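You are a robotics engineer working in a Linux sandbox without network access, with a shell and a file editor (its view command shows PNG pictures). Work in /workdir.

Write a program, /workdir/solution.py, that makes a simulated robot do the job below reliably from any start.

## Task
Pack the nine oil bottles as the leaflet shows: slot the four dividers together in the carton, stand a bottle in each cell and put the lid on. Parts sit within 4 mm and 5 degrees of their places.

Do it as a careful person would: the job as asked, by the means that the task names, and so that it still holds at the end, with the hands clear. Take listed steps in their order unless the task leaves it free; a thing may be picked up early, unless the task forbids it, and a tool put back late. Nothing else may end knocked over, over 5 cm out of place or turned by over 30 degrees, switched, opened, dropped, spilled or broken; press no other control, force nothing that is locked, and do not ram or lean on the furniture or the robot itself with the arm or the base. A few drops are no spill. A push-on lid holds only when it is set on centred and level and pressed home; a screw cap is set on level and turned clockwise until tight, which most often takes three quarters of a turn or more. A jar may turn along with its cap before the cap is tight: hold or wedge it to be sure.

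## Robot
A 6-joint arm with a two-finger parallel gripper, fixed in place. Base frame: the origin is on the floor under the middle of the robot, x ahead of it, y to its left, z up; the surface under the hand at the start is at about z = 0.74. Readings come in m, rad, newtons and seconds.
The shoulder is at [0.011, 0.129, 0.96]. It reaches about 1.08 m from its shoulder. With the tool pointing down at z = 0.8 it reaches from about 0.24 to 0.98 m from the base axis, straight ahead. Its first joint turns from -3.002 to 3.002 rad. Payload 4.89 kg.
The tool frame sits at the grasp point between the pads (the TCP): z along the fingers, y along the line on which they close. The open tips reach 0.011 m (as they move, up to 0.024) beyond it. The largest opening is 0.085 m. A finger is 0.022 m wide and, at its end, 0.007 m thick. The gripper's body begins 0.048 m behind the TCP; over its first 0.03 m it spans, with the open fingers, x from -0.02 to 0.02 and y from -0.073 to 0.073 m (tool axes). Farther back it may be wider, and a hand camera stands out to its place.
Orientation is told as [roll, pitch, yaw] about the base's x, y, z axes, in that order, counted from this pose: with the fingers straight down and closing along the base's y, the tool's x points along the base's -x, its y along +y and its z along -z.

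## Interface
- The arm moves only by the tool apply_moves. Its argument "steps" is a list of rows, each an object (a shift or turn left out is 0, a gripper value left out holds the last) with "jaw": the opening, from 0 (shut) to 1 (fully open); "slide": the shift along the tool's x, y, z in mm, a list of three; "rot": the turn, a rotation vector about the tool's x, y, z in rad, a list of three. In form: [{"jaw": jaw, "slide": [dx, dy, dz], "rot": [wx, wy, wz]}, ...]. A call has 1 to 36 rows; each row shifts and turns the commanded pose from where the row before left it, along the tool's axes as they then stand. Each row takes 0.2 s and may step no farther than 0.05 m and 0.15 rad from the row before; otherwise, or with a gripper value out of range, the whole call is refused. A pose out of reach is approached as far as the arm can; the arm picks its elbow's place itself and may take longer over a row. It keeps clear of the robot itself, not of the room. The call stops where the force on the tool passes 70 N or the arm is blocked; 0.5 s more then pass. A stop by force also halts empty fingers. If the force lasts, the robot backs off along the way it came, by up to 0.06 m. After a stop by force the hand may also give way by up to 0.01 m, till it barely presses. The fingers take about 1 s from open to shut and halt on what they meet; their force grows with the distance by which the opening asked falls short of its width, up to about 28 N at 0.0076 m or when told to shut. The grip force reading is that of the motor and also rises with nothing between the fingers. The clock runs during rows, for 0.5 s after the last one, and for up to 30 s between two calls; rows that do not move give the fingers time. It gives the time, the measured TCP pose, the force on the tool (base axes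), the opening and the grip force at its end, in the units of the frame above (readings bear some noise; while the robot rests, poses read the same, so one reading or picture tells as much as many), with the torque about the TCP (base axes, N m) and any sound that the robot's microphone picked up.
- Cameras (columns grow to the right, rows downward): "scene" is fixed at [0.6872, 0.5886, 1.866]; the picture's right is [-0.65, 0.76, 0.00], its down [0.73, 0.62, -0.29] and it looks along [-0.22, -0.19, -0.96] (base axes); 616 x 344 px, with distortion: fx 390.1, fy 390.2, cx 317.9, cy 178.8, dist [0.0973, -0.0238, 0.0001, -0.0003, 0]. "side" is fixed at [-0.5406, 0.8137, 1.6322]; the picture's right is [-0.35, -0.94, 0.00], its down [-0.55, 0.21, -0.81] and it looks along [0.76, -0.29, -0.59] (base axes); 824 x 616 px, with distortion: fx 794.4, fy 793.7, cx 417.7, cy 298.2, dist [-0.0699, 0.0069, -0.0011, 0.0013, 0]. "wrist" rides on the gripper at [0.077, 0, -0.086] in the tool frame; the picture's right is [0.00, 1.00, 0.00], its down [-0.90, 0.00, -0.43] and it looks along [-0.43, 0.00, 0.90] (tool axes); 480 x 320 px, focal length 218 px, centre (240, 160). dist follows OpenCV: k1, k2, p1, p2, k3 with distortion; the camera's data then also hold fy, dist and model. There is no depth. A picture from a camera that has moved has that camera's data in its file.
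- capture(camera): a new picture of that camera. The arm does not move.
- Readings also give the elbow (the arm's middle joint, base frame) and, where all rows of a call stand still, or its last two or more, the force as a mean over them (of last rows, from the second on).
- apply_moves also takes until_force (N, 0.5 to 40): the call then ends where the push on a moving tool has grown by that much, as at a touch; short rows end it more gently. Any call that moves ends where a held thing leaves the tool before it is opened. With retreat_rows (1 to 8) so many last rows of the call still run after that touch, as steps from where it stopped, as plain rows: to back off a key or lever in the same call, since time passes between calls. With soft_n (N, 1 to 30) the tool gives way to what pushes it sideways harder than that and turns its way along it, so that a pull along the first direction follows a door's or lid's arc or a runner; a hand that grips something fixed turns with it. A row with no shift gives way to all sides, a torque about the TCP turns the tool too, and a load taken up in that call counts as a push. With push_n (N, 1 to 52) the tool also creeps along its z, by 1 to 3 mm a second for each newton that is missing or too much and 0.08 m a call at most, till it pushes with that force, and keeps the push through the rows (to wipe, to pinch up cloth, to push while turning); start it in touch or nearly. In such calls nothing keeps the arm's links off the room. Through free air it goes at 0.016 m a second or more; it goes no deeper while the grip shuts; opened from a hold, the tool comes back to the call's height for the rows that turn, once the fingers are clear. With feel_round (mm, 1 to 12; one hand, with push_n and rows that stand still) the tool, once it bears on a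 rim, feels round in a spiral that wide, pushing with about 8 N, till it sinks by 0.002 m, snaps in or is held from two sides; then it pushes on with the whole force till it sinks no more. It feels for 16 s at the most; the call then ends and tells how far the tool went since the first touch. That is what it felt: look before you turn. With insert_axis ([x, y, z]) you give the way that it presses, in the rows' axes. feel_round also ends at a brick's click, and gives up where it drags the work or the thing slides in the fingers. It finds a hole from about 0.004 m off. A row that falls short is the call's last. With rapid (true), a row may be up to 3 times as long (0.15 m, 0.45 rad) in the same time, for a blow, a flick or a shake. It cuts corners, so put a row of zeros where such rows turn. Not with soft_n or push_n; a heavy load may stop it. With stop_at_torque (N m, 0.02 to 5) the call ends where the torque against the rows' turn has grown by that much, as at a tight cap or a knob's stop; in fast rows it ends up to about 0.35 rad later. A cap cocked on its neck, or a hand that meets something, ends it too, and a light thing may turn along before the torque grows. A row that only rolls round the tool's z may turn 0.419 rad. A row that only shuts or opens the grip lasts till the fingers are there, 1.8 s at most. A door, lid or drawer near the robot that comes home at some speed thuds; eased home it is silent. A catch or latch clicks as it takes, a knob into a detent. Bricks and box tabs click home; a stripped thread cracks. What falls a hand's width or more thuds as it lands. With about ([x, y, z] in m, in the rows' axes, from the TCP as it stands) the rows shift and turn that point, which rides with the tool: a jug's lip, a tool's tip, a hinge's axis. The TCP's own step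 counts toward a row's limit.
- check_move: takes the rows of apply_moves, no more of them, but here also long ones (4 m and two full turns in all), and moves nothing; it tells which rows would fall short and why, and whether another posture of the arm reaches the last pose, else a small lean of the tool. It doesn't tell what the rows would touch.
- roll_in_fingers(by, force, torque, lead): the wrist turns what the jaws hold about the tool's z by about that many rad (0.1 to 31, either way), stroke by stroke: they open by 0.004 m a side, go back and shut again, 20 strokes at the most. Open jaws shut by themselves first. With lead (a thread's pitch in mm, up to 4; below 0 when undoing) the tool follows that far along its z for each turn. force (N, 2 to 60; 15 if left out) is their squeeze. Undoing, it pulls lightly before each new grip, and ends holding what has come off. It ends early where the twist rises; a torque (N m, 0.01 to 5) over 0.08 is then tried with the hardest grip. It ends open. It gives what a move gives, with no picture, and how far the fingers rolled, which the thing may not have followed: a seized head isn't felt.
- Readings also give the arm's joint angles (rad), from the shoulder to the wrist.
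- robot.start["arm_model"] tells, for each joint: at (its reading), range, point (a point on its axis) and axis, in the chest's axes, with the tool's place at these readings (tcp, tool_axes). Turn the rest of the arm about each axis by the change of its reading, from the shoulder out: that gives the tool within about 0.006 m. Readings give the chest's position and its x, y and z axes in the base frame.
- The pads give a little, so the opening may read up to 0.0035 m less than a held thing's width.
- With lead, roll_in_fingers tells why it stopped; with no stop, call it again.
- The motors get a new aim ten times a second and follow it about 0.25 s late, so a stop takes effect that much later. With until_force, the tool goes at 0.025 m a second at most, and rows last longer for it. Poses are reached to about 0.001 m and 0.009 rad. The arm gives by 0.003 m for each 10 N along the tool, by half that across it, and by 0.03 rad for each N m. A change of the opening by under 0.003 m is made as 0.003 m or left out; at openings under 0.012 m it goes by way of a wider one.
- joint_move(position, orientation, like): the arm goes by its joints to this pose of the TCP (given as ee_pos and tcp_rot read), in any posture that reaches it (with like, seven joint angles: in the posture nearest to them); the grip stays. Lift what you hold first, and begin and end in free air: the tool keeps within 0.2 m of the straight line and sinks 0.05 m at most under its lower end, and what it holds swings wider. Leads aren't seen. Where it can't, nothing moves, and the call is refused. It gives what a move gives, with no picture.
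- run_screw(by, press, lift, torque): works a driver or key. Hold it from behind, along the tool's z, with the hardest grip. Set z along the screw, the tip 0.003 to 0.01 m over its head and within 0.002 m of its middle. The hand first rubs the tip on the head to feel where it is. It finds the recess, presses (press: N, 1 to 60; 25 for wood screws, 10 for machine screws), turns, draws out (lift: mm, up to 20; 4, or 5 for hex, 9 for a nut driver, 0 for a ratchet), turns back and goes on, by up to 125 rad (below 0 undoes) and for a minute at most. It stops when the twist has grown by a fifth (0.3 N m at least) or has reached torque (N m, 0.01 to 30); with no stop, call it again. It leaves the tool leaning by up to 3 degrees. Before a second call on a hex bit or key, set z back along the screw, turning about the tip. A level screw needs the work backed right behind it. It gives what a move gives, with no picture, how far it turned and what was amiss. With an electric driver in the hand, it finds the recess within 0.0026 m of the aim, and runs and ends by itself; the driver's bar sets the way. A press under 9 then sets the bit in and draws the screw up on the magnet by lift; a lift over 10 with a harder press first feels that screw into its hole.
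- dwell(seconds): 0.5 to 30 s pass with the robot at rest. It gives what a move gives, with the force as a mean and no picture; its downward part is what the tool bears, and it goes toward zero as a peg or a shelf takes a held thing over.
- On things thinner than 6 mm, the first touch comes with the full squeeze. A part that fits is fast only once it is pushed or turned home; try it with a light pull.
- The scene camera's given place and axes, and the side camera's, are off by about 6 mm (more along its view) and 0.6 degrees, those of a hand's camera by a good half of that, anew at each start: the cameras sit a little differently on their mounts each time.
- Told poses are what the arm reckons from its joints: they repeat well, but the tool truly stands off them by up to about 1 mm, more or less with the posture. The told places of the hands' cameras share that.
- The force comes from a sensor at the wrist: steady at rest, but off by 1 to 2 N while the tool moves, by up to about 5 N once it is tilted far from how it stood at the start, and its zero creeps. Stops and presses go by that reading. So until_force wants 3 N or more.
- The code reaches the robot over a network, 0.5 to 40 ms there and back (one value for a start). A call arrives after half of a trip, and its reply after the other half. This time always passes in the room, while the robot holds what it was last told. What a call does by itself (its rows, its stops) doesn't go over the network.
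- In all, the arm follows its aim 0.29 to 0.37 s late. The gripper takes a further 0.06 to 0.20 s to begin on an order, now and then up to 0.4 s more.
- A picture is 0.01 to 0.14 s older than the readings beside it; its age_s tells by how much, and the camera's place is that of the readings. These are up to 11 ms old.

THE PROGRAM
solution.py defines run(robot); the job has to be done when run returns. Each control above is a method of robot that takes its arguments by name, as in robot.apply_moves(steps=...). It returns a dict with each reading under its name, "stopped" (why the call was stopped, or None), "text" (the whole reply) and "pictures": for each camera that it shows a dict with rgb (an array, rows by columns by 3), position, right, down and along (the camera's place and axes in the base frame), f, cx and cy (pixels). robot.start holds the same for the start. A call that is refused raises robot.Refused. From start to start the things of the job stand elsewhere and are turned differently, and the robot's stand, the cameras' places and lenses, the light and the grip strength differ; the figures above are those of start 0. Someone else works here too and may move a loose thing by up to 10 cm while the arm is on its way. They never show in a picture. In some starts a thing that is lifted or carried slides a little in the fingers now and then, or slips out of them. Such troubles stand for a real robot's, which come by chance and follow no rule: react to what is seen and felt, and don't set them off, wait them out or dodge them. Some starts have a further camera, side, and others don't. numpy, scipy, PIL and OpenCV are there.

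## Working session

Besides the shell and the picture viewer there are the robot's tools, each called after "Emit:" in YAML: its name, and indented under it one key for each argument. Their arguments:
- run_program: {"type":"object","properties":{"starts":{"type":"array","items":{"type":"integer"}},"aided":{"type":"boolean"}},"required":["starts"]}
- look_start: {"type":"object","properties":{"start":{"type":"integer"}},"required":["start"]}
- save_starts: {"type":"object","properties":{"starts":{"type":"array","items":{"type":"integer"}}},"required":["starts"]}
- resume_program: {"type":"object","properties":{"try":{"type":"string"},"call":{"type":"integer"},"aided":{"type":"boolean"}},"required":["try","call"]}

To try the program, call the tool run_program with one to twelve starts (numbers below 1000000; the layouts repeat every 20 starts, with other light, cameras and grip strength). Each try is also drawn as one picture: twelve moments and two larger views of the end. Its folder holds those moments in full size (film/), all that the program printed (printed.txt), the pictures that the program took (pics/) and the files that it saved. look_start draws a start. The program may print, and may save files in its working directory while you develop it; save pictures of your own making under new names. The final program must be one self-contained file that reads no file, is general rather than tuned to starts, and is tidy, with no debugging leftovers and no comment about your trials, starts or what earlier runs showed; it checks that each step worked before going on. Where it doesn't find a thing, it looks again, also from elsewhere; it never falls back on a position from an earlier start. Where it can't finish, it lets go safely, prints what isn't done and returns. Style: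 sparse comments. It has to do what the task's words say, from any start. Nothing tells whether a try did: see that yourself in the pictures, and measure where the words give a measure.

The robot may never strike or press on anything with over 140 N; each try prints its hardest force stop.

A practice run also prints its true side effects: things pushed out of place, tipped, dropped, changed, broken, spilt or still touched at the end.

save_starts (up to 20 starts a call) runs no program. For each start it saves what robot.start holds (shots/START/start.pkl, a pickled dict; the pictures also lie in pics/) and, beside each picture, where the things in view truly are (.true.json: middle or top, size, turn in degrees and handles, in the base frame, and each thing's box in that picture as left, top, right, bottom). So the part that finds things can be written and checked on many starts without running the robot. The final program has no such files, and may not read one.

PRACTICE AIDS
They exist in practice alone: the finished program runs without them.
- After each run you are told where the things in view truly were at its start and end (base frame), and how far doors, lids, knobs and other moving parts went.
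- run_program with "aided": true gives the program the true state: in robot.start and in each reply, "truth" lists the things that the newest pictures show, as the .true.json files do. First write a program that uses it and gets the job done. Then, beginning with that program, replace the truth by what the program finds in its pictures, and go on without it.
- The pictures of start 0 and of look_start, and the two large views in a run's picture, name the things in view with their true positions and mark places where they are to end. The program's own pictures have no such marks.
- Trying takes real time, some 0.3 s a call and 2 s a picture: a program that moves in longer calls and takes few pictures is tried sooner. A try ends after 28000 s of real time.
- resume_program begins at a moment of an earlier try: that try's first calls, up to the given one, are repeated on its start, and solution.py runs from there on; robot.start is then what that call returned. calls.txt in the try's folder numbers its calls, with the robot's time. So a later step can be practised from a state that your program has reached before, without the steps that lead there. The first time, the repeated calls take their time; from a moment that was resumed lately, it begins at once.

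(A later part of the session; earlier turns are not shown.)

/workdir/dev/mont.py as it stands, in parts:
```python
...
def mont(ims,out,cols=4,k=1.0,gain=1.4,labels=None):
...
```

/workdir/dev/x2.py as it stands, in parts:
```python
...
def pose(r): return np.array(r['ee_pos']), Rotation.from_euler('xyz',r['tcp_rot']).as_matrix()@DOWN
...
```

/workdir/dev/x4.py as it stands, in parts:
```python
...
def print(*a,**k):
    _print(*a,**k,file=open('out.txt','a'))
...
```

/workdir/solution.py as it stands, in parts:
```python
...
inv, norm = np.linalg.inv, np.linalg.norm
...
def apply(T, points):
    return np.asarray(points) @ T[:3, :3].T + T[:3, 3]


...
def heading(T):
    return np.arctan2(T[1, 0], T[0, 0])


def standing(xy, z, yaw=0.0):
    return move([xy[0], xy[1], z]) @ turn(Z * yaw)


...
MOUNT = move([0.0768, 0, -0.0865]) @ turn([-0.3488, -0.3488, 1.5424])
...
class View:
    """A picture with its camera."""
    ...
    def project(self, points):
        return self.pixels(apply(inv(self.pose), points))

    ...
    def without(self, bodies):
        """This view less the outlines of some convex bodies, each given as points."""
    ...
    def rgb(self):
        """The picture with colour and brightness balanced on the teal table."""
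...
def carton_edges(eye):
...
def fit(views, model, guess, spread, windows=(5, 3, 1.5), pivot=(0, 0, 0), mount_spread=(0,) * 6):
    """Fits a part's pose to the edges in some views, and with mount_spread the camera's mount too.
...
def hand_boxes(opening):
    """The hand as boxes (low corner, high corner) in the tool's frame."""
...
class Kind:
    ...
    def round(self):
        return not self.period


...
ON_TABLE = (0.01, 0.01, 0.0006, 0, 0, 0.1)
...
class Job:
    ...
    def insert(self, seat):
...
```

```bash
cd /workdir && cat src/30_fit.py src/40_arm.py src/50_parts.py
```

```text
# ---------------------------------------------------------------- measuring parts by their edges

# A model gives, for the eye's place in the part's frame, rows of (point, tangent, outward, colour):
# the colour signal falls as one crosses the edge outward.

RED, GREEN, BLUE = np.eye(3)
WARM, YELLOW = RED - GREEN, GREEN - BLUE


def edge(a, b, outward, colour, count):
    s = (np.arange(count)[:, None] + 0.5) / count
    way = np.subtract(b, a)
    return np.c_[a + s * way, np.tile(np.r_[way, outward, colour], (count, 1))]


def side(axis, sign, size, z, colour, count, extent=0.9, facing=1):
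    """One side of a level rectangle; axis is the one that it is square to."""
    middle = np.eye(3)[axis] * sign * size[axis] + Z * z
    half = np.eye(3)[1 - axis] * size[1 - axis] * extent
    return edge(middle - half, middle + half, np.eye(3)[axis] * sign * facing, colour, count)


SIDES = list(product((0, 1), (1, -1)))


def carton_edges(eye):
    rows = []
    for axis, sign in SIDES:
        beyond = sign * eye[axis] - CARTON[axis]
        rows.append(side(axis, sign, CARTON, CARTON[2], RED, 28))
        if axis == 1 or beyond < -0.04:
            rows.append(side(axis, sign, CARTON - WALL, CARTON[2], RED, 24, 0.85, -1))
        if axis == 0:
            rows.append(side(axis, sign, (PAD_FACE, 0.07), PAD_TOP, RED, 14, facing=-1))
        if beyond > 0.025:
            rows.append(side(axis, sign, CARTON, 0, WARM, 12))
    return np.vstack(rows)


def lid_edges(eye):
    rows = []
    for axis, sign in SIDES:
        beyond = sign * eye[axis] - LID[axis]
        rows.append(side(axis, sign, LID, LID[2], RED if beyond > 0.003 else WARM, 28))
        if beyond > 0.02:
            rows.append(side(axis, sign, LID, 0, WARM, 14))
        facing = sign * eye[axis] > HANDLE[axis]
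        if axis == 1:
            rows.append(side(axis, sign, HANDLE, HANDLE_UNDERSIDE if facing else HANDLE[2], BLUE, 10, 0.7))
        elif not facing:
            rows.append(side(axis, sign, HANDLE, HANDLE[2], BLUE, 3, 0.5))
    return np.vstack(rows)


def divider_edges(size, eye):
    colour = RED + WARM / 2
    rows = [side(0, sign, size, size[2], colour, 4, 0.4) for sign in (1, -1)]
    for sign, (x, half, count) in product((1, -1), ((-0.056, 0.022, 10), (0, 0.02, 8), (0.056, 0.022, 14))):
        grazing = 0 < sign * eye[1] - size[1] < 0.01
        middle = np.array([x, sign * size[1], 0 if grazing else size[2]])
        rows.append(edge(middle - X * half, middle + X * half, sign * Y, colour, count))
    return np.vstack(rows)


def outline(points, eye, colour, count, behind=None):
    """The outline of a convex body, less what another convex body hides of it."""
    middle = points.mean(0)
    along = unit(middle - eye)
    across = np.linalg.svd(along[None])[2][1:]

    def flat(p):
        return (1000 * ((p - eye) @ across.T) / ((p - eye) @ along)[:, None]).astype(np.float32)

    hull = points[cv2.convexHull(flat(points), returnPoints=False)[:, 0]]
    hull = np.vstack([hull, hull[:1]])
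    length = np.r_[0, np.cumsum(norm(np.diff(flat(hull), axis=0), axis=1))]
    at = (np.arange(count) + 0.5) / count * length[-1]
    spots = np.column_stack([np.interp(at, length, c) for c in hull.T])
    tangents = np.diff(hull, axis=0)[np.searchsorted(length, at) - 1]
    rows = np.c_[spots, tangents, spots - middle, np.tile(colour, (count, 1))]
    if behind is None:
        return rows
    cover = cv2.convexHull(flat(behind))
    return rows[[cv2.pointPolygonTest(cover, tuple(map(float, p)), True) < -8 for p in flat(spots)]]


SHOULDER = np.vstack([ring(r, z, 48) for r, z in SHOULDER_PROFILE])
CAP = np.vstack([ring(r, z, 48) for r, z in CAP_PROFILE])


def cap_edges(eye):
    return outline(CAP, eye, YELLOW, 40)


def bottle_edges(eye):
    return np.vstack([cap_edges(eye), outline(SHOULDER, eye, WARM - GREEN, 40, behind=CAP)])


def fallen_edges(eye):
    body, neck = np.r_[ring(BODY_RADIUS, 0.001, 48), SHOULDER], np.r_[ring(CAP_RADIUS, 0.066), CAP]
    return np.vstack([outline(apply(LAID, CAP), eye, YELLOW, 30),
                      outline(apply(LAID, body), eye, WARM, 60, behind=apply(LAID, neck))])


def find_edges(view, model, pose, window):
    """Looks up to so many pixels across each model edge.

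    Returns the model points in view, their normals in the picture, the edge pixels
    and which of those are clear edges.
    """
    T = inv(view.pose) @ pose
    rows = model(inv(T)[:3, 3])
    rows = rows[view.sees(apply(pose, rows[:, :3]))]
    point, tangent, outward, colour = np.split(rows, 4, axis=1)
    if not len(rows):
        return point, point[:, :2], point[:, :2], np.zeros(0, bool)
    uv = view.pixels(apply(T, point))
    along = unit(view.pixels(apply(T, point + 1e-4 * unit(tangent))) - uv)
    normal = along[:, ::-1] * (1, -1)
    normal *= np.sign(((view.pixels(apply(T, point + 1e-4 * unit(outward))) - uv) * normal).sum(1))[:, None]

    steps = np.arange(-window - 1, window + 1.01, 0.25)
    across = uv[:, None] + steps[:, None] * normal[:, None]
    profile = sum(sample(view.rgb, across + s * along[:, None], cv2.INTER_CUBIC) for s in (-1, 0, 1)) / 3
    signal = (profile * colour[:, None]).sum(2)
    fall, steps = signal[:, :-6] - signal[:, 6:], steps[3:-3]
    peak = (fall[:, 1:-1] >= fall[:, :-2]) & (fall[:, 1:-1] > fall[:, 2:])
    merit = peak * np.clip(fall[:, 1:-1], 0, None)**0.5 * (1 - 0.4 * (steps[1:-1] / window)**2)
    i, k = np.arange(len(uv)), merit.argmax(1) + 1
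    before, best, after = fall[i, k - 1], fall[i, k], fall[i, k + 1]
    offset = steps[k] + 0.125 * np.clip((before - after) / np.minimum(before - 2 * best + after, -1e-6), -2, 2)
    return point, normal, uv + offset[:, None] * normal, peak[i, k - 1] & (best > 5)


Fit = namedtuple("Fit", "pose support mount")


def fit(views, model, guess, spread, windows=(5, 3, 1.5), pivot=(0, 0, 0), mount_spread=(0,) * 6):
    """Fits a part's pose to the edges in some views, and with mount_spread the camera's mount too.

    spread tells how far the part may be shifted and turned about the pivot. The support is the
    share of edge points that agree, for the way of moving the part where that share is least.
    """
    sigma = np.r_[spread, mount_spread]
    free = np.flatnonzero(sigma)
    sigma, x = sigma[free], np.zeros(12)

    def posed(x):
        return guess @ move(pivot) @ nudge(x[:6]) @ inv(move(pivot)), nudge(x[6:])

    def misses(x, found):
        pose, mount = posed(x)
        return np.concatenate([((v.pixels(apply(inv(v.pose @ mount) @ pose, point)) - uv) * normal).sum(1)
                               for v, (point, normal, uv, _) in zip(views, found)])

    for window in windows:
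        pose, mount = posed(x)
        found = [find_edges(v.shifted(mount), model, pose, window) for v in views]
        clear = np.concatenate([f[3] for f in found])
        if clear.sum() < 12:
            return Fit(guess, 0.0, np.eye(4))
        miss, start = misses(x, found), x[free]
        slope = np.column_stack([misses(x + 1e-5 * np.eye(12)[i], found) - miss for i in free]) / 1e-5
        for scale in np.geomspace(1.5 * window, window / 2, 6):
            left = miss + slope @ (x[free] - start)
            weighted = slope.T * clear / (1 + (left / scale)**2)**2 / (0.5 * window)**2
            x[free] -= np.linalg.solve(weighted @ slope + np.diag(sigma**-2.0),
                                       weighted @ left + x[free] / sigma**2)

    agree = clear & (np.abs(misses(x, found)) < 0.8)
    loose = slope[:, (free < 6) & (sigma >= np.where(free < 3, 0.003, 0.03))]
    everything = loose.T @ loose + 1e-3 * np.eye(loose.shape[1])
    support = eigh(loose[agree].T @ loose[agree], everything, eigvals_only=True)[0]
    pose, mount = posed(x)
    return Fit(pose, min(support, agree.mean()), mount)


# ---------------------------------------------------------------- the arm

def line(A, B, step, swing=0.1):
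    """Poses along the straight way from A to B."""
    shift, rotation = B[:3, 3] - A[:3, 3], rotvec(inv(A) @ B)
    count = int(np.ceil(max(norm(shift) / step, norm(rotation) / swing, 1)))
    return [move(shift * s) @ A @ turn(rotation * s) for s in np.arange(1, count + 1) / count]


def raised(T, height):
    return move(Z * height) @ T


def backed(T, distance):
    return T @ move(-Z * distance)


def slanted(tilt, roll=0.0):
    """The tool pointing down, tipped so that its camera rises, then rolled about x."""
    return turn(X * roll) @ turn(Y * tilt) @ DOWN


def spin_and_tilt(T):
    """Splits a tool's orientation into a turn about the vertical and a level rotation vector."""
    x, y, z, w = Rotation.from_matrix((T @ DOWN)[:3, :3]).as_quat()
    spin = 2 * np.arctan2(z, w)
    return spin, rotvec(turn(-Z * spin) @ T @ DOWN)


def fingertip(opening):
    """How far the fingers reach beyond the TCP."""
    return np.sqrt(0.0575**2 - (opening / 2 - 0.005)**2) - 0.033


def hand_boxes(opening):
    """The hand as boxes (low corner, high corner) in the tool's frame."""
    half, tip = opening / 2, fingertip(opening)
    boxes = [((-0.02, -0.073, -0.078), (0.02, 0.073, -0.048)),
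             ((-0.04, -0.045, -0.19), (0.04, 0.045, -0.078)),
             ((-0.06, -0.06, -0.3), (0.06, 0.06, -0.19)),
             ((0.04, -0.02, -0.115), (0.1, 0.02, -0.078))]
    for s in (1, -1):
        boxes += [((-0.011, s * half, tip - 0.04), (0.011, s * (half + 0.008), tip)),
                  ((-0.011, s * half, tip - 0.04), (0.011, s * (half + 0.013), tip - 0.014)),
                  ((-0.0135, s * half, -0.05), (0.0135, s * (half + 0.031), tip - 0.043)),
                  ((-0.02, s * half, -0.05), (0.02, s * (half + 0.014), tip - 0.048))]
    return boxes


@cache
def hand_points(opening):
    return np.array([point for low, high in hand_boxes(opening) for point in product(
        *[np.linspace(a, b, min(int(abs(b - a) / 0.012) + 2, 7)) for a, b in zip(low, high)])])


def clearance(points, solids):
    """Least distance to upright prisms (pose, (half length, half width, height), corner radius)."""
    least = np.inf
    for pose, size, radius in solids:
        local = apply(inv(pose), points)
        out = np.abs(local[:, :2]) - size[:2]
        side = norm(np.maximum(out, 0), axis=1) + np.minimum(out.max(1), 0) - radius
        out = np.c_[side, local[:, 2] - size[2]]
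        least = min(least, (norm(np.maximum(out, 0), axis=1) + np.minimum(out.max(1), 0)).min())
    return least


EMPTY_HEIGHT = 0.18  # of the TCP over the table, when the empty hand travels
CARRY_HEIGHT = 0.138  # of the underside of a carried part


class Arm:
    UPPER, FORE, SIDE, WRIST, TOOL, GIRTH = 0.425, 0.392, 0.134, 0.1, 0.242, 0.065
    SPAN = 0.085

    def __init__(self, robot):
        self.robot = robot
        self.base = np.add(robot.start["chest position"], robot.start["arm_model"]["point"][0])
        self.read(robot.start)
        self.aim, self.gain = self.pose, 0.5
        self.safe_height = TABLE + EMPTY_HEIGHT

    def read(self, reply):
        self.pose = move(reply["ee_pos"])
        self.pose[:3, :3] = Rotation.from_euler("xyz", reply["tcp_rot"]).as_matrix() @ DOWN[:3, :3]
        self.opening = reply["grip_width"]
        self.force = np.array(reply["contact_force"])

    def polar(self, T):
        x, y = T[:2, 3] - self.base[:2]
        return np.hypot(x, y), np.arctan2(y, x)

    def outward(self, T):
        """The yaw at which the hand's camera faces away from the base."""
        return self.polar(T)[1] + np.pi

    def links(self, T):
        """The first joint angle, the axes of the wrist's two links, and the forearm's end as seen from the base."""
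        wrist = T[:3, 3] - self.TOOL * T[:3, 2] - self.base
        first = np.arctan2(wrist[1], wrist[0]) - np.arcsin(min(1, self.SIDE / norm(wrist[:2])))
        across = np.array([-np.sin(first), np.cos(first), 0])
        link = unit(np.cross(T[:3, 2], across))
        return first, across, link, wrist - self.WRIST * link - self.SIDE * across

    def joints(self, T):
        """The first, elbow and last two joint angles for a pose; the elbow is 0 out of reach."""
        first, across, link, end = self.links(T)
        bend = (end @ end - self.UPPER**2 - self.FORE**2) / (2 * self.UPPER * self.FORE)
        return (first, np.arccos(np.clip(bend, -1, 1)), np.arccos(T[:3, 2] @ across),
                np.arctan2(T[:3, 1] @ link, -T[:3, 0] @ link))

    def room(self, T, opening, solids, table):
        """How far the hand and the wrist stay from some solids and from the table."""
        _, across, _, end = self.links(T)
        wrist = self.base + end + np.outer((0, 0.5, 1), self.SIDE * across)
        hand = apply(T, hand_points(opening))
        return min(clearance(hand, [solid for solid in solids if apart(solid[0], T) < 0.3]), hand[:, 2].min() - table,
                   clearance(wrist, solids) - self.GIRTH, wrist[0, 2] - table - self.GIRTH)

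    def reaches(self, T, bend=0.2):
        _, elbow, wrist, last = self.joints(T)
        return bend < elbow < 2.6 and 0.4 < wrist < 2.74 and abs(last) < 3.02

    def drawn_in(self, T):
        """The pose, brought toward the base until the arm is no longer stretched."""
        inward = move(np.r_[unit(self.base[:2] - T[:2, 3]), 0] * 0.002)
        while self.joints(T)[1] < 0.15 and self.polar(T)[0] > 0.5:
            T = inward @ T
        return T

    def follow(self, poses, opening=None, **options):
        """Runs through the poses, a row each. Returns why it stopped short, if it did."""
        grip = {} if opening is None else {"jaw": float(opening / self.SPAN)}
        for first in range(0, len(poses), 36):
            way = [self.aim] + poses[first:first + 36]
            steps = [inv(A) @ B for A, B in zip(way, way[1:])]
            reply = self.robot.apply_moves(
                steps=[{"slide": (1000 * S[:3, 3]).tolist(), "rot": rotvec(S).tolist(), **grip}
                       for S in steps], **options)
            self.read(reply)
            self.aim = way[-1]
            if reply["stopped"]:
                self.aim, self.gain = self.pose, 0.5
                return reply["stopped"]
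        if norm(self.force) < 4:
            # The commanded pose is never told, so the estimate of it is drawn toward the readings.
            error = inv(self.aim) @ self.pose
            self.aim = self.aim @ nudge(self.gain * np.r_[error[:3, 3], rotvec(error)])
            self.gain = max(self.gain / (1 + self.gain), 0.15)
        return None

    def go(self, T, step=0.02, **options):
        return self.follow(line(self.aim, T, step), **options)

    def grip(self, opening):
        self.follow([self.aim], opening)
        self.follow([self.aim] * 2)

    def arc(self, A, B):
        """Poses from A to B round the base, turning the way that the last joint allows."""
        (spin, tilt), (end_spin, end_tilt) = spin_and_tilt(A), spin_and_tilt(B)
        start, end = self.joints(A), self.joints(B)
        allowed = (end[0] - start[0]) - (end[3] - start[3])
        first = np.r_[self.polar(A), A[2, 3], spin, tilt]
        last = np.r_[self.polar(B), B[2, 3], spin + allowed + wrap(end_spin - spin - allowed), end_tilt]
        change = np.abs(last - first)
        count = int(max(norm(A[:3, 3] - B[:3, 3]) / 0.03, (change[3] + norm(change[4:])) / 0.12)) + 1
        bow = min(0.25 * change[1] + 0.02 * change[3], 0.1) * ramp(max(first[0], last[0]), 0.5, 0.7)
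        poses = []
        for s in (1 - np.cos(np.linspace(0, np.pi, count + 2)[1:])) / 2:
            radius, angle, z, spin, *tilt = first + s * (last - first)
            radius -= 4 * bow * s * (1 - s)
            xy = self.base[:2] + radius * np.array([np.cos(angle), np.sin(angle)])
            poses.append(standing(xy, z, spin) @ turn(tilt) @ DOWN)
        return poses

    def travel(self, goal, opening=None):
        """Goes to a goal in free air; unless it is close by, at a height that clears everything."""
        if norm(goal[:3, 3] - self.aim[:3, 3]) < 0.01 and norm(rotvec(inv(self.aim) @ goal)) < 0.12:
            way = [self.aim, goal]
        else:
            up, over = (self.drawn_in(raised(T, max(self.safe_height - T[2, 3], 0))) for T in (self.aim, goal))
            way = [self.aim, up] + [self.drawn_in(T) for T in self.arc(up, over)] + [goal]
        poses = [T for A, B in zip(way, way[1:]) if not np.allclose(A, B) for T in line(A, B, 0.04, 0.14)]
        stop = self.follow(poses or [goal], opening)
        if stop:
            raise Failed(f"the arm stopped on its way: {stop}")


# ---------------------------------------------------------------- the parts

@dataclass(eq=False)
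class Kind:
    name: str
    size: np.ndarray
    edges: object  # edge model
    solids: list  # for clearance, in the part's frame
    pattern: list = ()  # colour pattern
    period: float = np.pi  # the turn after which it looks the same; 0 if it is round
    grasps: list = ()  # (cost, tool pose in the part's frame)
    opening: float = 0.026
    widths: tuple = (0, 0)  # what the jaws may read when they hold it
    lift: float = 0.125  # how far straight up it must be able to go
    entry: list = ()  # (pose relative to its seat, length of the rows that lead there)
    push: float = 5.0  # N, at which it has met something

    @property
    def round(self):
        return not self.period


@dataclass(eq=False)
class Part:
    kind: Kind
    pose: np.ndarray


def prism(size, at=(0, 0, 0), radius=0.0):
    return move(at), np.array(size), radius


def straight_entry(*stages):
    return [(move(Z * z), step) for z, step in stages]


def divider_entry(size):
    """One low corner goes in first and finds the wall; then the divider is levelled and lowered."""
    rim, corner = CARTON[2] - FLOOR, X * size[0]
    stages = [(-0.003, 0.008, 0.07, 0.005), (-0.003, -0.007, 0.07, 0.002), (0.002, -0.007, 0.07, 0.002),
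              (0.002, -0.008, 0, 0.0015), (0, -0.012, 0, 0.002)]
    return ([(move(corner + (x, 0, rim + z)) @ turn(Y * tilt) @ move(-corner), step) for x, z, tilt, step in stages]
            + straight_entry((0.04, 0.004), (0.026, 0.002), (0.008, 0.004), (-0.012, 0.002)))


def divider_kind(name, size):
    grasps = [(abs(tilt - 0.15) + 80 * back, move(Z * (size[2] - 0.008 + back)) @ slanted(tilt))
              for tilt in np.radians(range(-15, 45, 5)) for back in (0, 0.004, 0.008, 0.012)]
    return Kind(name, size, partial(divider_edges, size), [prism(size)], grasps=grasps, opening=0.02,
                widths=(0.0012, 0.005), lift=0.09, entry=divider_entry(size), push=15)


def setback(grasp, height, opening):
    """How far a grasp must be drawn back for the hand to stay above a height."""
    return (height - apply(grasp, hand_points(opening))[:, 2].min()) / -grasp[2, 2]


def cap_grasps():
    """Grips of the cap: upright where the arm reaches, so that the bottle hangs along the fingers."""
    return [(0.45 * tilt if tilt else -0.4, backed(move(Z * 0.099) @ slanted(tilt), 0.006))
            for tilt in np.radians(range(0, 55, 5))]


def fallen_grasps(opening):
    """Grips of the body from above; the more they lean along it, the easier it is to stand up."""
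    grasps = []
    for tilt, roll, flip in product(np.radians(range(45, 140, 5)), (0, 0.35, -0.35), (0, np.pi)):
        G = LAID @ standing((0, 0), 0.04, roll) @ slanted(tilt) @ turn(Z * flip)
        back = max(setback(G, 0.002, opening), 0.006)
        if back < 0.017:
            grasps.append((abs(tilt - 1.05) + 3 * abs(roll), backed(G, back)))
    return grasps


def handle_grasps(opening):
    """Square grips of the bar and, for a lid that is out of their reach, grips across its corners."""
    grasps = []
    for tilt, roll in product(np.radians(range(0, 45, 5)), np.radians((0, 22, -22, 30, -30, 37, -37, 44, -44))):
        G = move(Z * (HANDLE[2] + HANDLE_UNDERSIDE) / 2) @ slanted(tilt, roll)
        back = setback(G, LID[2] + 0.0025, opening)
        grasps.append((2 + 100 * back if roll else abs(tilt - 0.3), backed(G, back)))
    return grasps


CARTON_KIND = Kind(
    "carton", CARTON, carton_edges,
    [prism((0.005, CARTON[1], CARTON[2]), (s * (CARTON[0] - 0.005), 0, 0)) for s in (1, -1)]
    + [prism((CARTON[0], WALL / 2, CARTON[2]), (0, s * (CARTON[1] - WALL / 2), 0)) for s in (1, -1)],
    CARTON_PATTERN, widths=(0.0012, 0.013), lift=0.06)
LONG_KIND = divider_kind("long divider", LONG)
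CROSS_KIND = divider_kind("cross divider", CROSS)
BOTTLE_KIND = Kind(
    "bottle", np.array([BODY_RADIUS, BODY_RADIUS, BOTTLE_TOP]), bottle_edges,
    [prism((0, 0, 0.066), radius=BODY_RADIUS), prism((0, 0, BOTTLE_TOP), radius=CAP_RADIUS)],
    BOTTLE_PATTERN, period=0, grasps=cap_grasps(), opening=0.043, widths=(0.023, 0.03),
    entry=straight_entry((0.076, 0.005), (0.058, 0.0025), (0.008, 0.005), (-0.012, 0.002)))
FALLEN_KIND = Kind(
    "fallen bottle", np.array([BOTTLE_TOP / 2, BODY_RADIUS, 2 * BODY_RADIUS]), fallen_edges,
    [prism((BOTTLE_TOP / 2, BODY_RADIUS, 2 * BODY_RADIUS))], FALLEN_PATTERN, period=2 * np.pi,
    grasps=fallen_grasps(0.064), opening=0.064, widths=(0.04, 0.05), lift=0.1)
LID_KIND = Kind(
    "lid", LID, lid_edges, [prism(LID), prism(HANDLE)], LID_PATTERN, grasps=handle_grasps(0.026),
    widths=(0.008, 0.02),
    entry=straight_entry((0.072, 0.005), (0.008, 0.003), (-0.012, 0.002)), push=8)
DIVIDER_KINDS = (LONG_KIND, CROSS_KIND)

# A step is a part with its pose in the carton's frame.
DIVIDER_STEPS = ([Part(LONG_KIND, standing((0, s * PITCH / 2), FLOOR)) for s in (1, -1)]
                 + [Part(CROSS_KIND, standing((s * PITCH / 2, 0), FLOOR, np.pi / 2)) for s in (1, -1)])
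BOTTLE_STEPS = [Part(BOTTLE_KIND, standing(xy, FLOOR)) for xy in product((-PITCH, 0, PITCH), repeat=2)]
LID_STEP = Part(LID_KIND, move(Z * (FLOOR + BOTTLE_TOP + WALL + 0.001 - LID[2])))


def solids_of(parts):
    return [(part.pose @ T, size, radius) for part in parts for T, size, radius in part.kind.solids]


def bodies_of(parts):
    """Convex point sets that cover some parts in a picture."""
    bodies = []
    for part in parts:
        if part.kind.round:
            bodies += [apply(part.pose, CAP), apply(part.pose, np.r_[SHOULDER, ring(BODY_RADIUS, 0.02)])]
        else:
            bodies += [apply(pose, corners(size)) for pose, size, _ in solids_of([part])]
    return bodies


def turned_like(pose, like, kind):
    """Of the poses that look the same, the one that is turned most like another."""
    spin = heading(inv(pose) @ like)
    return pose @ turn(Z * (spin if kind.round else spin - wrap(spin, kind.period)))
```

```bash
cd /workdir && cat runs/034_start303/pics/005_wrist.json | head -40; cat dev/mont.py; head -c 1500 runs/034_start303/calls.txt; ls shots | head -50; ls runs | tail -15
```

```text
{"position": [0.7756, 0.5548, 1.2197], "right": [0.7592, -0.6508, -0.0014], "down": [-0.6381, -0.7448, 0.1953], "along": [-0.1282, -0.1474, -0.9808], "f": 217.6, "cx": 240.0, "cy": 160.0, "age_s": 0.097}import cv2,sys,numpy as np
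def mont(ims,out,cols=4,k=1.0,gain=1.4,labels=None):
    o=[]
    for i,im in enumerate(ims):
        im=np.clip(im.astype(float)*gain,0,255).astype(np.uint8)
        s=min(480*k/im.shape[1],320*k/im.shape[0])
        im=cv2.resize(im,None,fx=s,fy=s,interpolation=cv2.INTER_CUBIC if s>=1 else cv2.INTER_AREA)
        c=np.zeros((int(320*k),int(480*k),3),np.uint8);c[:im.shape[0],:im.shape[1]]=im[:c.shape[0],:c.shape[1]]
        if labels: cv2.putText(c,str(labels[i]),(4,16),0,0.5,(0,255,255),1)
        o.append(c)
    while len(o)%cols: o.append(o[0]*0)
    cv2.imwrite(out,np.vstack([np.hstack(o[i:i+cols]) for i in range(0,len(o),cols)]))
1 1.5 s apply_moves
2 8.2 s apply_moves
3 9.1 s apply_moves
4 9.1 s capture
5 17.3 s apply_moves
6 22.8 s apply_moves
7 23.7 s apply_moves
8 23.7 s capture
9 31.6 s apply_moves
10 37.5 s apply_moves
11 38.4 s apply_moves
12 38.4 s capture
13 42.7 s apply_moves
14 43.6 s apply_moves
15 43.6 s capture
16 48.4 s apply_moves
17 49.3 s apply_moves
18 49.3 s capture
19 53.6 s apply_moves
20 54.5 s apply_moves
21 54.5 s capture
22 58.4 s apply_moves
23 59.3 s apply_moves
24 59.3 s capture
25 62.7 s apply_moves
26 63.6 s apply_moves
27 63.7 s capture
28 68.3 s apply_moves
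29 69.2 s apply_moves
30 69.2 s capture
31 72.8 s apply_moves
32 73.7 s apply_moves
33 73.8 s capture
34 77.0 s apply_moves
35 77.9 s apply_moves
36 78.0 s capture
37 83.0 s apply_moves
38 86.1 s apply_moves
39 87.6 s apply_moves
40 88.7 s apply_moves
41 90.6 s apply_moves
42 91.7 s apply_moves
43 92.7 s apply_moves
44 94.0 s apply_moves
45 96.3 s apply_moves
46 97.2 s apply_moves
47 97.2 s capture
48 102.3 s apply_moves
49 103.2 s apply_moves
50 103.2 s capture
51 104.2 s apply_moves
52 107.9 s apply_moves
53 108.8 s apply_moves
54 108.8 s capture
55 110.3 s apply_moves
56 111.4 s apply_moves
57 114.1 s apply_moves
58 115.0 s apply_moves
59 115.0 s capture
60 118.9 s apply_moves
61 119.8 s apply_moves
62 119.8 s capture
63 120.8 s apply_moves
64 126.2 s apply_moves
65 128.2 s apply_moves
66 129.2 s apply_moves
67 129.2 s capture
68 130.1 s apply_moves
69 131.8 s apply_moves
70 134.1 s apply_moves
71 135.4 s apply_m0
1
10
11
12
13
14
15
16
17
18
19
2
3
4
5
6
7
8
9
033_start104
033_start112
033_start119
034_start300
034_start301
034_start302
034_start303
034_start304
034_start305
034_start306
034_start307
034_start308
034_start309
034_start310
034_start311
```

```bash
cd /workdir && cat > dev/y1.py <<'EOF'
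import sys, json, glob, os
sys.path.insert(0,'/workdir')
import numpy as np, cv2
from solution import *
def load(p):
    d=json.load(open(p[:-4]+'.json')); d['rgb']=cv2.imread(p)[:,:,::-1].copy(); return d
run=sys.argv[1]; xy=np.array(list(map(float,sys.argv[2:4])))
for p in sorted(glob.glob(f'{run}/pics/*_wrist.png')):
    d=load(p); v=View(d)
    uv=v.project(np.array([[*xy,0.74+0.1],[*xy,0.74]]))
    loc=apply(inv(v.pose),[[*xy,0.8]])[0]
    if loc[2]>0 and -20<uv[0,0]<500 and -20<uv[0,1]<340:
        look=v.pose[:2,3]+v.pose[:2,2]*(0.8-v.pose[2,3])/v.pose[2,2]
        print(os.path.basename(p), uv.round(0).tolist(), 'dist %.2f'%norm(loc), look.round(2))
EOF
python dev/y1.py runs/034_start303 0.536 0.921
```

```text
040_wrist.png [[165.0, -2.0], [182.0, 26.0]] dist 0.45 [0.54 0.65]
252_wrist.png [[-18.0, 0.0], [76.0, 50.0]] dist 0.33 [0.64 0.7 ]
262_wrist.png [[40.0, 57.0], [101.0, 82.0]] dist 0.36 [0.66 0.72]
289_wrist.png [[308.0, 22.0], [286.0, 58.0]] dist 0.31 [0.43 0.8 ]
323_wrist.png [[-15.0, 304.0], [52.0, 256.0]] dist 0.48 [0.76 0.63]
475_wrist.png [[169.0, -3.0], [186.0, 25.0]] dist 0.45 [0.53 0.65]
490_wrist.png [[168.0, -3.0], [185.0, 25.0]] dist 0.45 [0.53 0.65]
509_wrist.png [[169.0, -2.0], [185.0, 25.0]] dist 0.45 [0.53 0.65]
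525_wrist.png [[169.0, -2.0], [186.0, 26.0]] dist 0.45 [0.53 0.65]
543_wrist.png [[169.0, -2.0], [186.0, 25.0]] dist 0.45 [0.53 0.65]
559_wrist.png [[169.0, -3.0], [185.0, 25.0]] dist 0.45 [0.53 0.65]
577_wrist.png [[170.0, -1.0], [186.0, 26.0]] dist 0.45 [0.53 0.65]
593_wrist.png [[168.0, -3.0], [185.0, 25.0]] dist 0.45 [0.53 0.65]
611_wrist.png [[169.0, -3.0], [185.0, 25.0]] dist 0.45 [0.53 0.65]
627_wrist.png [[169.0, -3.0], [185.0, 25.0]] dist 0.45 [0.53 0.65]
645_wrist.png [[169.0, -3.0], [186.0, 25.0]] dist 0.45 [0.53 0.65]
661_wrist.png [[170.0, -3.0], [186.0, 25.0]] dist 0.45 [0.53 0.65]
679_wrist.png [[169.0, -2.0], [185.0, 26.0]] dist 0.45 [0.53 0.65]
695_wrist.png [[169.0, -2.0], [185.0, 26.0]] dist 0.45 [0.53 0.65]
713_wrist.png [[169.0, -3.0], [186.0, 25.0]] dist 0.45 [0.53 0.65]
729_wrist.png [[170.0, -3.0], [186.0, 25.0]] dist 0.45 [0.53 0.65]
```

```bash
cd /workdir && cat > dev/y2.py <<'EOF'
import sys, json, glob, os
sys.path.insert(0,'/workdir')
import numpy as np, cv2
from solution import *
def load(p):
    d=json.load(open(p[:-4]+'.json')); d['rgb']=cv2.imread(p)[:,:,::-1].copy(); return d
run=sys.argv[1]
for p in sorted(glob.glob(f'{run}/pics/*_wrist.png')):
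    d=load(p); v=View(d); T=v.pose@inv(MOUNT)
    print(os.path.basename(p)[:3], T[:3,3].round(3), 'tilt %.0f'%np.degrees(np.arccos(-T[2,2])), end=' | ')
EOF
python dev/y2.py runs/034_start311
```

```text
000 [0.085 0.439 1.042] tilt 0 | 005 [0.595 0.506 1.118] tilt 14 | 011 [0.573 0.569 0.937] tilt 14 | 017 [0.542 0.452 0.967] tilt 34 | 021 [0.66  0.509 0.938] tilt 14 | 025 [0.589 0.498 0.92 ] tilt 14 | 029 [0.636 0.293 1.098] tilt 14 | 033 [0.722 0.111 0.978] tilt 14 | 037 [0.831 0.396 1.098] tilt 15 | 041 [0.469 0.719 1.097] tilt 14 | 044 [0.202 0.632 1.097] tilt 14 | 048 [0.741 0.092 0.882] tilt 5 | 053 [0.735 0.098 0.803] tilt 5 | 059 [0.735 0.097 0.892] tilt 5 | 063 [0.672 0.475 0.908] tilt 5 | 069 [0.601 0.56  0.891] tilt 5 | 095 [0.769 0.11  0.881] tilt 10 | 099 [0.76  0.121 0.803] tilt 10 | 105 [0.76  0.121 0.892] tilt 10 | 109 [0.673 0.476 0.909] tilt 10 | 115 [0.638 0.519 0.891] tilt 10 | 139 [0.787 0.136 0.882] tilt 5 | 143 [0.785 0.144 0.804] tilt 5 | 149 [0.785 0.144 0.893] tilt 5 | 153 [0.553 0.483 0.908] tilt 5 | 159 [0.643 0.56  0.89 ] tilt 5 | 184 [0.818 0.155 0.882] tilt 10 | 188 [0.809 0.167 0.803] tilt 10 | 193 [0.81  0.167 0.892] tilt 10 | 198 [0.553 0.482 0.908] tilt 10 | 203 [0.602 0.524 0.89 ] tilt 10 | 228 [0.795 0.481 0.924] tilt 0 | 232 [0.795 0.48  0.845] tilt 0 | 237 [0.796 0.48  0.969] tilt 0 | 240 [0.627 0.619 0.972] tilt 0 | 251 [0.628 0.619 0.928] tilt 0 | 254 [0.48  0.762 0.925] tilt 0 | 259 [0.478 0.761 0.845] tilt 0 | 264 [0.478 0.761 0.97 ] tilt 0 | 267 [0.586 0.585 0.972] tilt 0 | 278 [0.586 0.585 0.929] tilt 0 | 281 [0.344 0.756 0.924] tilt 0 | 285 [0.345 0.756 0.845] tilt 0 | 290 [0.344 0.756 0.969] tilt 0 | 294 [0.544 0.549 0.973] tilt 0 | 304 [0.545 0.549 0.928] tilt 0 | 307 [0.417 0.668 0.926] tilt 0 | 312 [0.417 0.67  0.845]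 tilt 0 | 317 [0.416 0.669 0.97 ] tilt 0 | 320 [0.664 0.578 0.973] tilt 0 | 331 [0.663 0.577 0.929] tilt 0 | 334 [0.352 0.604 0.925] tilt 0 | 338 [0.353 0.604 0.845] tilt 0 | 343 [0.353 0.604 0.97 ] tilt 0 | 346 [0.621 0.542 0.973] tilt 0 | 357 [0.621 0.542 0.929] tilt 0 | 360 [0.224 0.639 0.926] tilt 0 | 364 [0.224 0.64  0.845] tilt 0 | 370 [0.225 0.639 0.97 ] tilt 0 | 373 [0.579 0.507 0.973] tilt 0 | 383 [0.579 0.507 0.929] tilt 0 | 387 [0.637 0.273 0.926] tilt 0 | 391 [0.637 0.273 0.845] tilt 0 | 396 [0.637 0.273 0.97 ] tilt 0 | 399 [0.7   0.535 0.973] tilt 0 | 406 [0.703 0.539 0.974] tilt 0 | 414 [0.704 0.54  0.974] tilt 0 | 421 [0.704 0.541 0.973] tilt 0 | 428 [0.704 0.54  0.974] tilt 0 | 436 [0.705 0.54  0.973] tilt 0 | 443 [0.704 0.54  0.973] tilt 0 | 450 [0.705 0.54  0.973] tilt 0 | 465 [0.595 0.503 0.996] tilt 14 | 468 [0.394 0.5   0.924] tilt 0 | 472 [0.395 0.501 0.844] tilt 0 | 478 [0.394 0.501 0.969] tilt 0 | 481 [0.699 0.537 0.973] tilt 0 | 488 [0.703 0.54  0.973] tilt 0 | 495 [0.704 0.541 0.973] tilt 0 | 503 [0.705 0.541 0.973] tilt 0 | 510 [0.704 0.541 0.973] tilt 0 | 517 [0.704 0.54  0.973] tilt 0 | 524 [0.705 0.541 0.973] tilt 0 | 532 [0.705 0.541 0.972] tilt 0 | 546 [0.597 0.503 0.997] tilt 14 | 549 [0.5   0.817 0.92 ] tilt 20 | 554 [0.509 0.843 0.845] tilt 20 | 559 [0.509 0.843 0.969] tilt 20 | 562 [0.7   0.534 0.976] tilt 20 | 572 [0.7   0.507 0.923] tilt 20 | 575 [0.374 0.451 1.097] tilt 14 | 578 [0.639 0.272 0.925] tilt 0 | 583 [0.638 0.272 0.845] tilt 0 | 588 [0.638 0.272 0.97 ] tilt 0 | 591 [0.658 0.5   0.973] tilt 0 | 601 [0.657 0.501 0.929] tilt 0 | 604 [0.394 0.5   0.925] tilt 0 | 608 [0.394 0.5   0.845] tilt 0 | 614 [0.394 0.5   0.97 ] tilt 0 | 617 [0.615 0.466 0.973] tilt 0 | 627 [0.614 0.466 0.929] tilt 0 | 630 [0.591 0.498 0.998] tilt 15 |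 634 [0.861 0.329 0.917] tilt 15 | 638 [0.881 0.322 0.838] tilt 15 | 644 [0.881 0.322 0.964] tilt 15 | 647 [0.621 0.542 0.968] tilt 15 | 657 [0.592 0.498 1.017] tilt 15 | 
```

View /workdir/runs/034_start311/film.png

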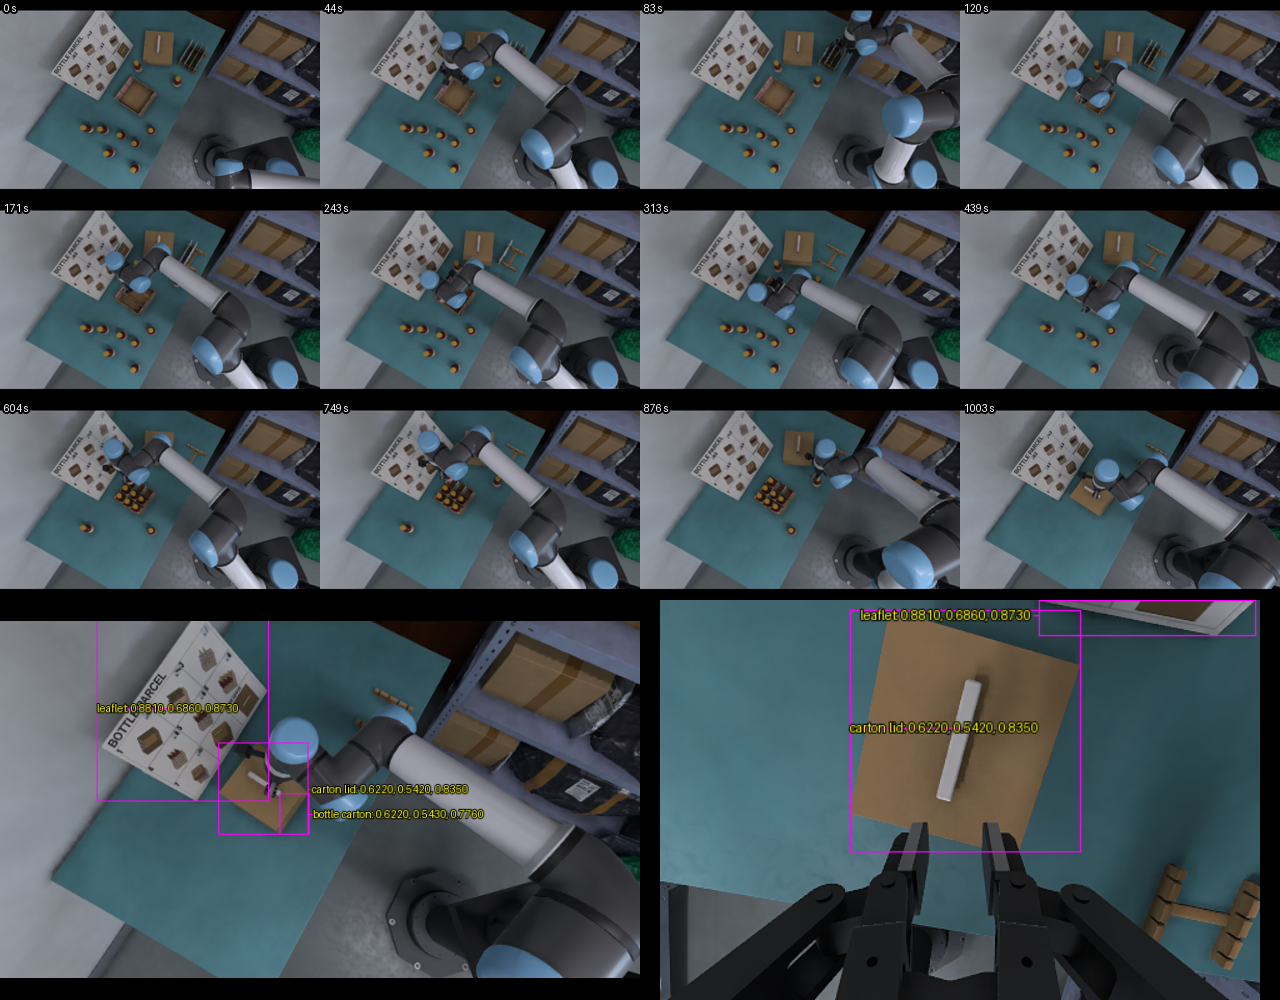

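```bash
cd /workdir && cat > dev/y3.py <<'EOF'
import sys, json, glob, os
sys.path.insert(0,'/workdir'); sys.path.insert(0,'/workdir/dev')
import numpy as np, cv2
from solution import *
from mont import mont
def load(p):
    d=json.load(open(p[:-4]+'.json')); d['rgb']=cv2.imread(p)[:,:,::-1].copy(); return d
run='runs/034_start311'
def snap(n,mount=MOUNT,opening=0.026):
    view=View(load(f'{run}/pics/{n:03d}_wrist.png'))
    tool=view.pose@inv(MOUNT); view.pose=tool@mount; view.free[-15:]=0
    fingers=[list(product(*zip(*box))) for box in hand_boxes(opening)[4:]]
    return view.without([apply(tool,p) for p in fingers])
views=[snap(n,opening=0.085) for n in (5,11,17,21,25)]
res=fit(views,carton_edges,standing((0.619,0.538),0.74,np.radians(-140)),ON_TABLE,(24,16,12,9,6,4,3,2,1.5),mount_spread=(0.005,)*3+(0.008,)*3)
print(res.support,res.pose[:3,3],np.degrees(heading(res.pose)))
mount=MOUNT@res.mount; table=res.pose[2,3]
if __name__=='__main__':
    true=standing((0.622,0.543),table,np.radians(-140))
    ims=[];labs=[]
    for n in (373,383,399,406,465,481,562,591):
        v=snap(n,mount)
        im=cv2.resize(v.rgb[:,:,::-1].clip(0,255).astype(np.uint8),None,fx=2,fy=2,interpolation=cv2.INTER_CUBIC)
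        rows=carton_edges(inv(inv(v.pose)@true)[:3,3])
        for u in v.project(apply(true,rows[:,:3])): cv2.circle(im,tuple(np.round(2*u+0.5).astype(int)),1,(0,255,0),-1)
        ims.append(im[40:520,140:860]);labs.append(n)
    mont(ims,'/tmp/m.png',cols=3,k=1.2,gain=1.2,labels=labs)
EOF
python dev/y3.py; sed -n 310,380p runs/034_start311/calls.txt | tr '\n' ';'
```

```text
0.9009076188112178 [0.61873144 0.53805228 0.74003427] -139.94582720641964
310 525.5 s apply_moves;311 526.6 s apply_moves;312 528.9 s apply_moves;313 529.7 s apply_moves;314 529.7 s capture;315 534.5 s apply_moves;316 535.3 s apply_moves;317 535.3 s capture;318 536.3 s apply_moves;319 540.0 s apply_moves;320 540.8 s apply_moves;321 540.8 s capture;322 542.3 s apply_moves;323 543.4 s apply_moves;324 546.4 s apply_moves;325 547.3 s apply_moves;326 547.3 s capture;327 551.7 s apply_moves;328 552.5 s apply_moves;329 552.5 s capture;330 553.5 s apply_moves;331 556.2 s apply_moves;332 558.4 s apply_moves;333 561.1 s apply_moves;334 563.2 s apply_moves;335 564.4 s apply_moves;336 565.5 s apply_moves;337 567.8 s apply_moves;338 568.6 s apply_moves;339 568.6 s capture;340 572.0 s apply_moves;341 572.9 s apply_moves;342 572.9 s capture;343 573.8 s apply_moves;344 577.5 s apply_moves;345 578.4 s apply_moves;346 578.4 s capture;347 579.9 s apply_moves;348 580.9 s apply_moves;349 584.0 s apply_moves;350 584.9 s apply_moves;351 584.9 s capture;352 588.6 s apply_moves;353 589.5 s apply_moves;354 589.5 s capture;355 590.6 s apply_moves;356 593.3 s apply_moves;357 595.6 s apply_moves;358 598.9 s apply_moves;359 599.8 s apply_moves;360 600.6 s apply_moves;361 600.6 s capture;362 601.6 s apply_moves;363 604.3 s apply_moves;364 606.6 s apply_moves;365 609.9 s apply_moves;366 610.8 s apply_moves;367 611.6 s apply_moves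;368 611.6 s capture;369 612.6 s apply_moves;370 615.3 s apply_moves;371 617.4 s apply_moves;372 620.7 s apply_moves;373 621.6 s apply_moves;374 622.4 s apply_moves;375 622.4 s capture;376 623.4 s apply_moves;377 626.1 s apply_moves;378 628.4 s apply_moves;379 631.7 s apply_moves;380 632.5 s apply_moves;
```

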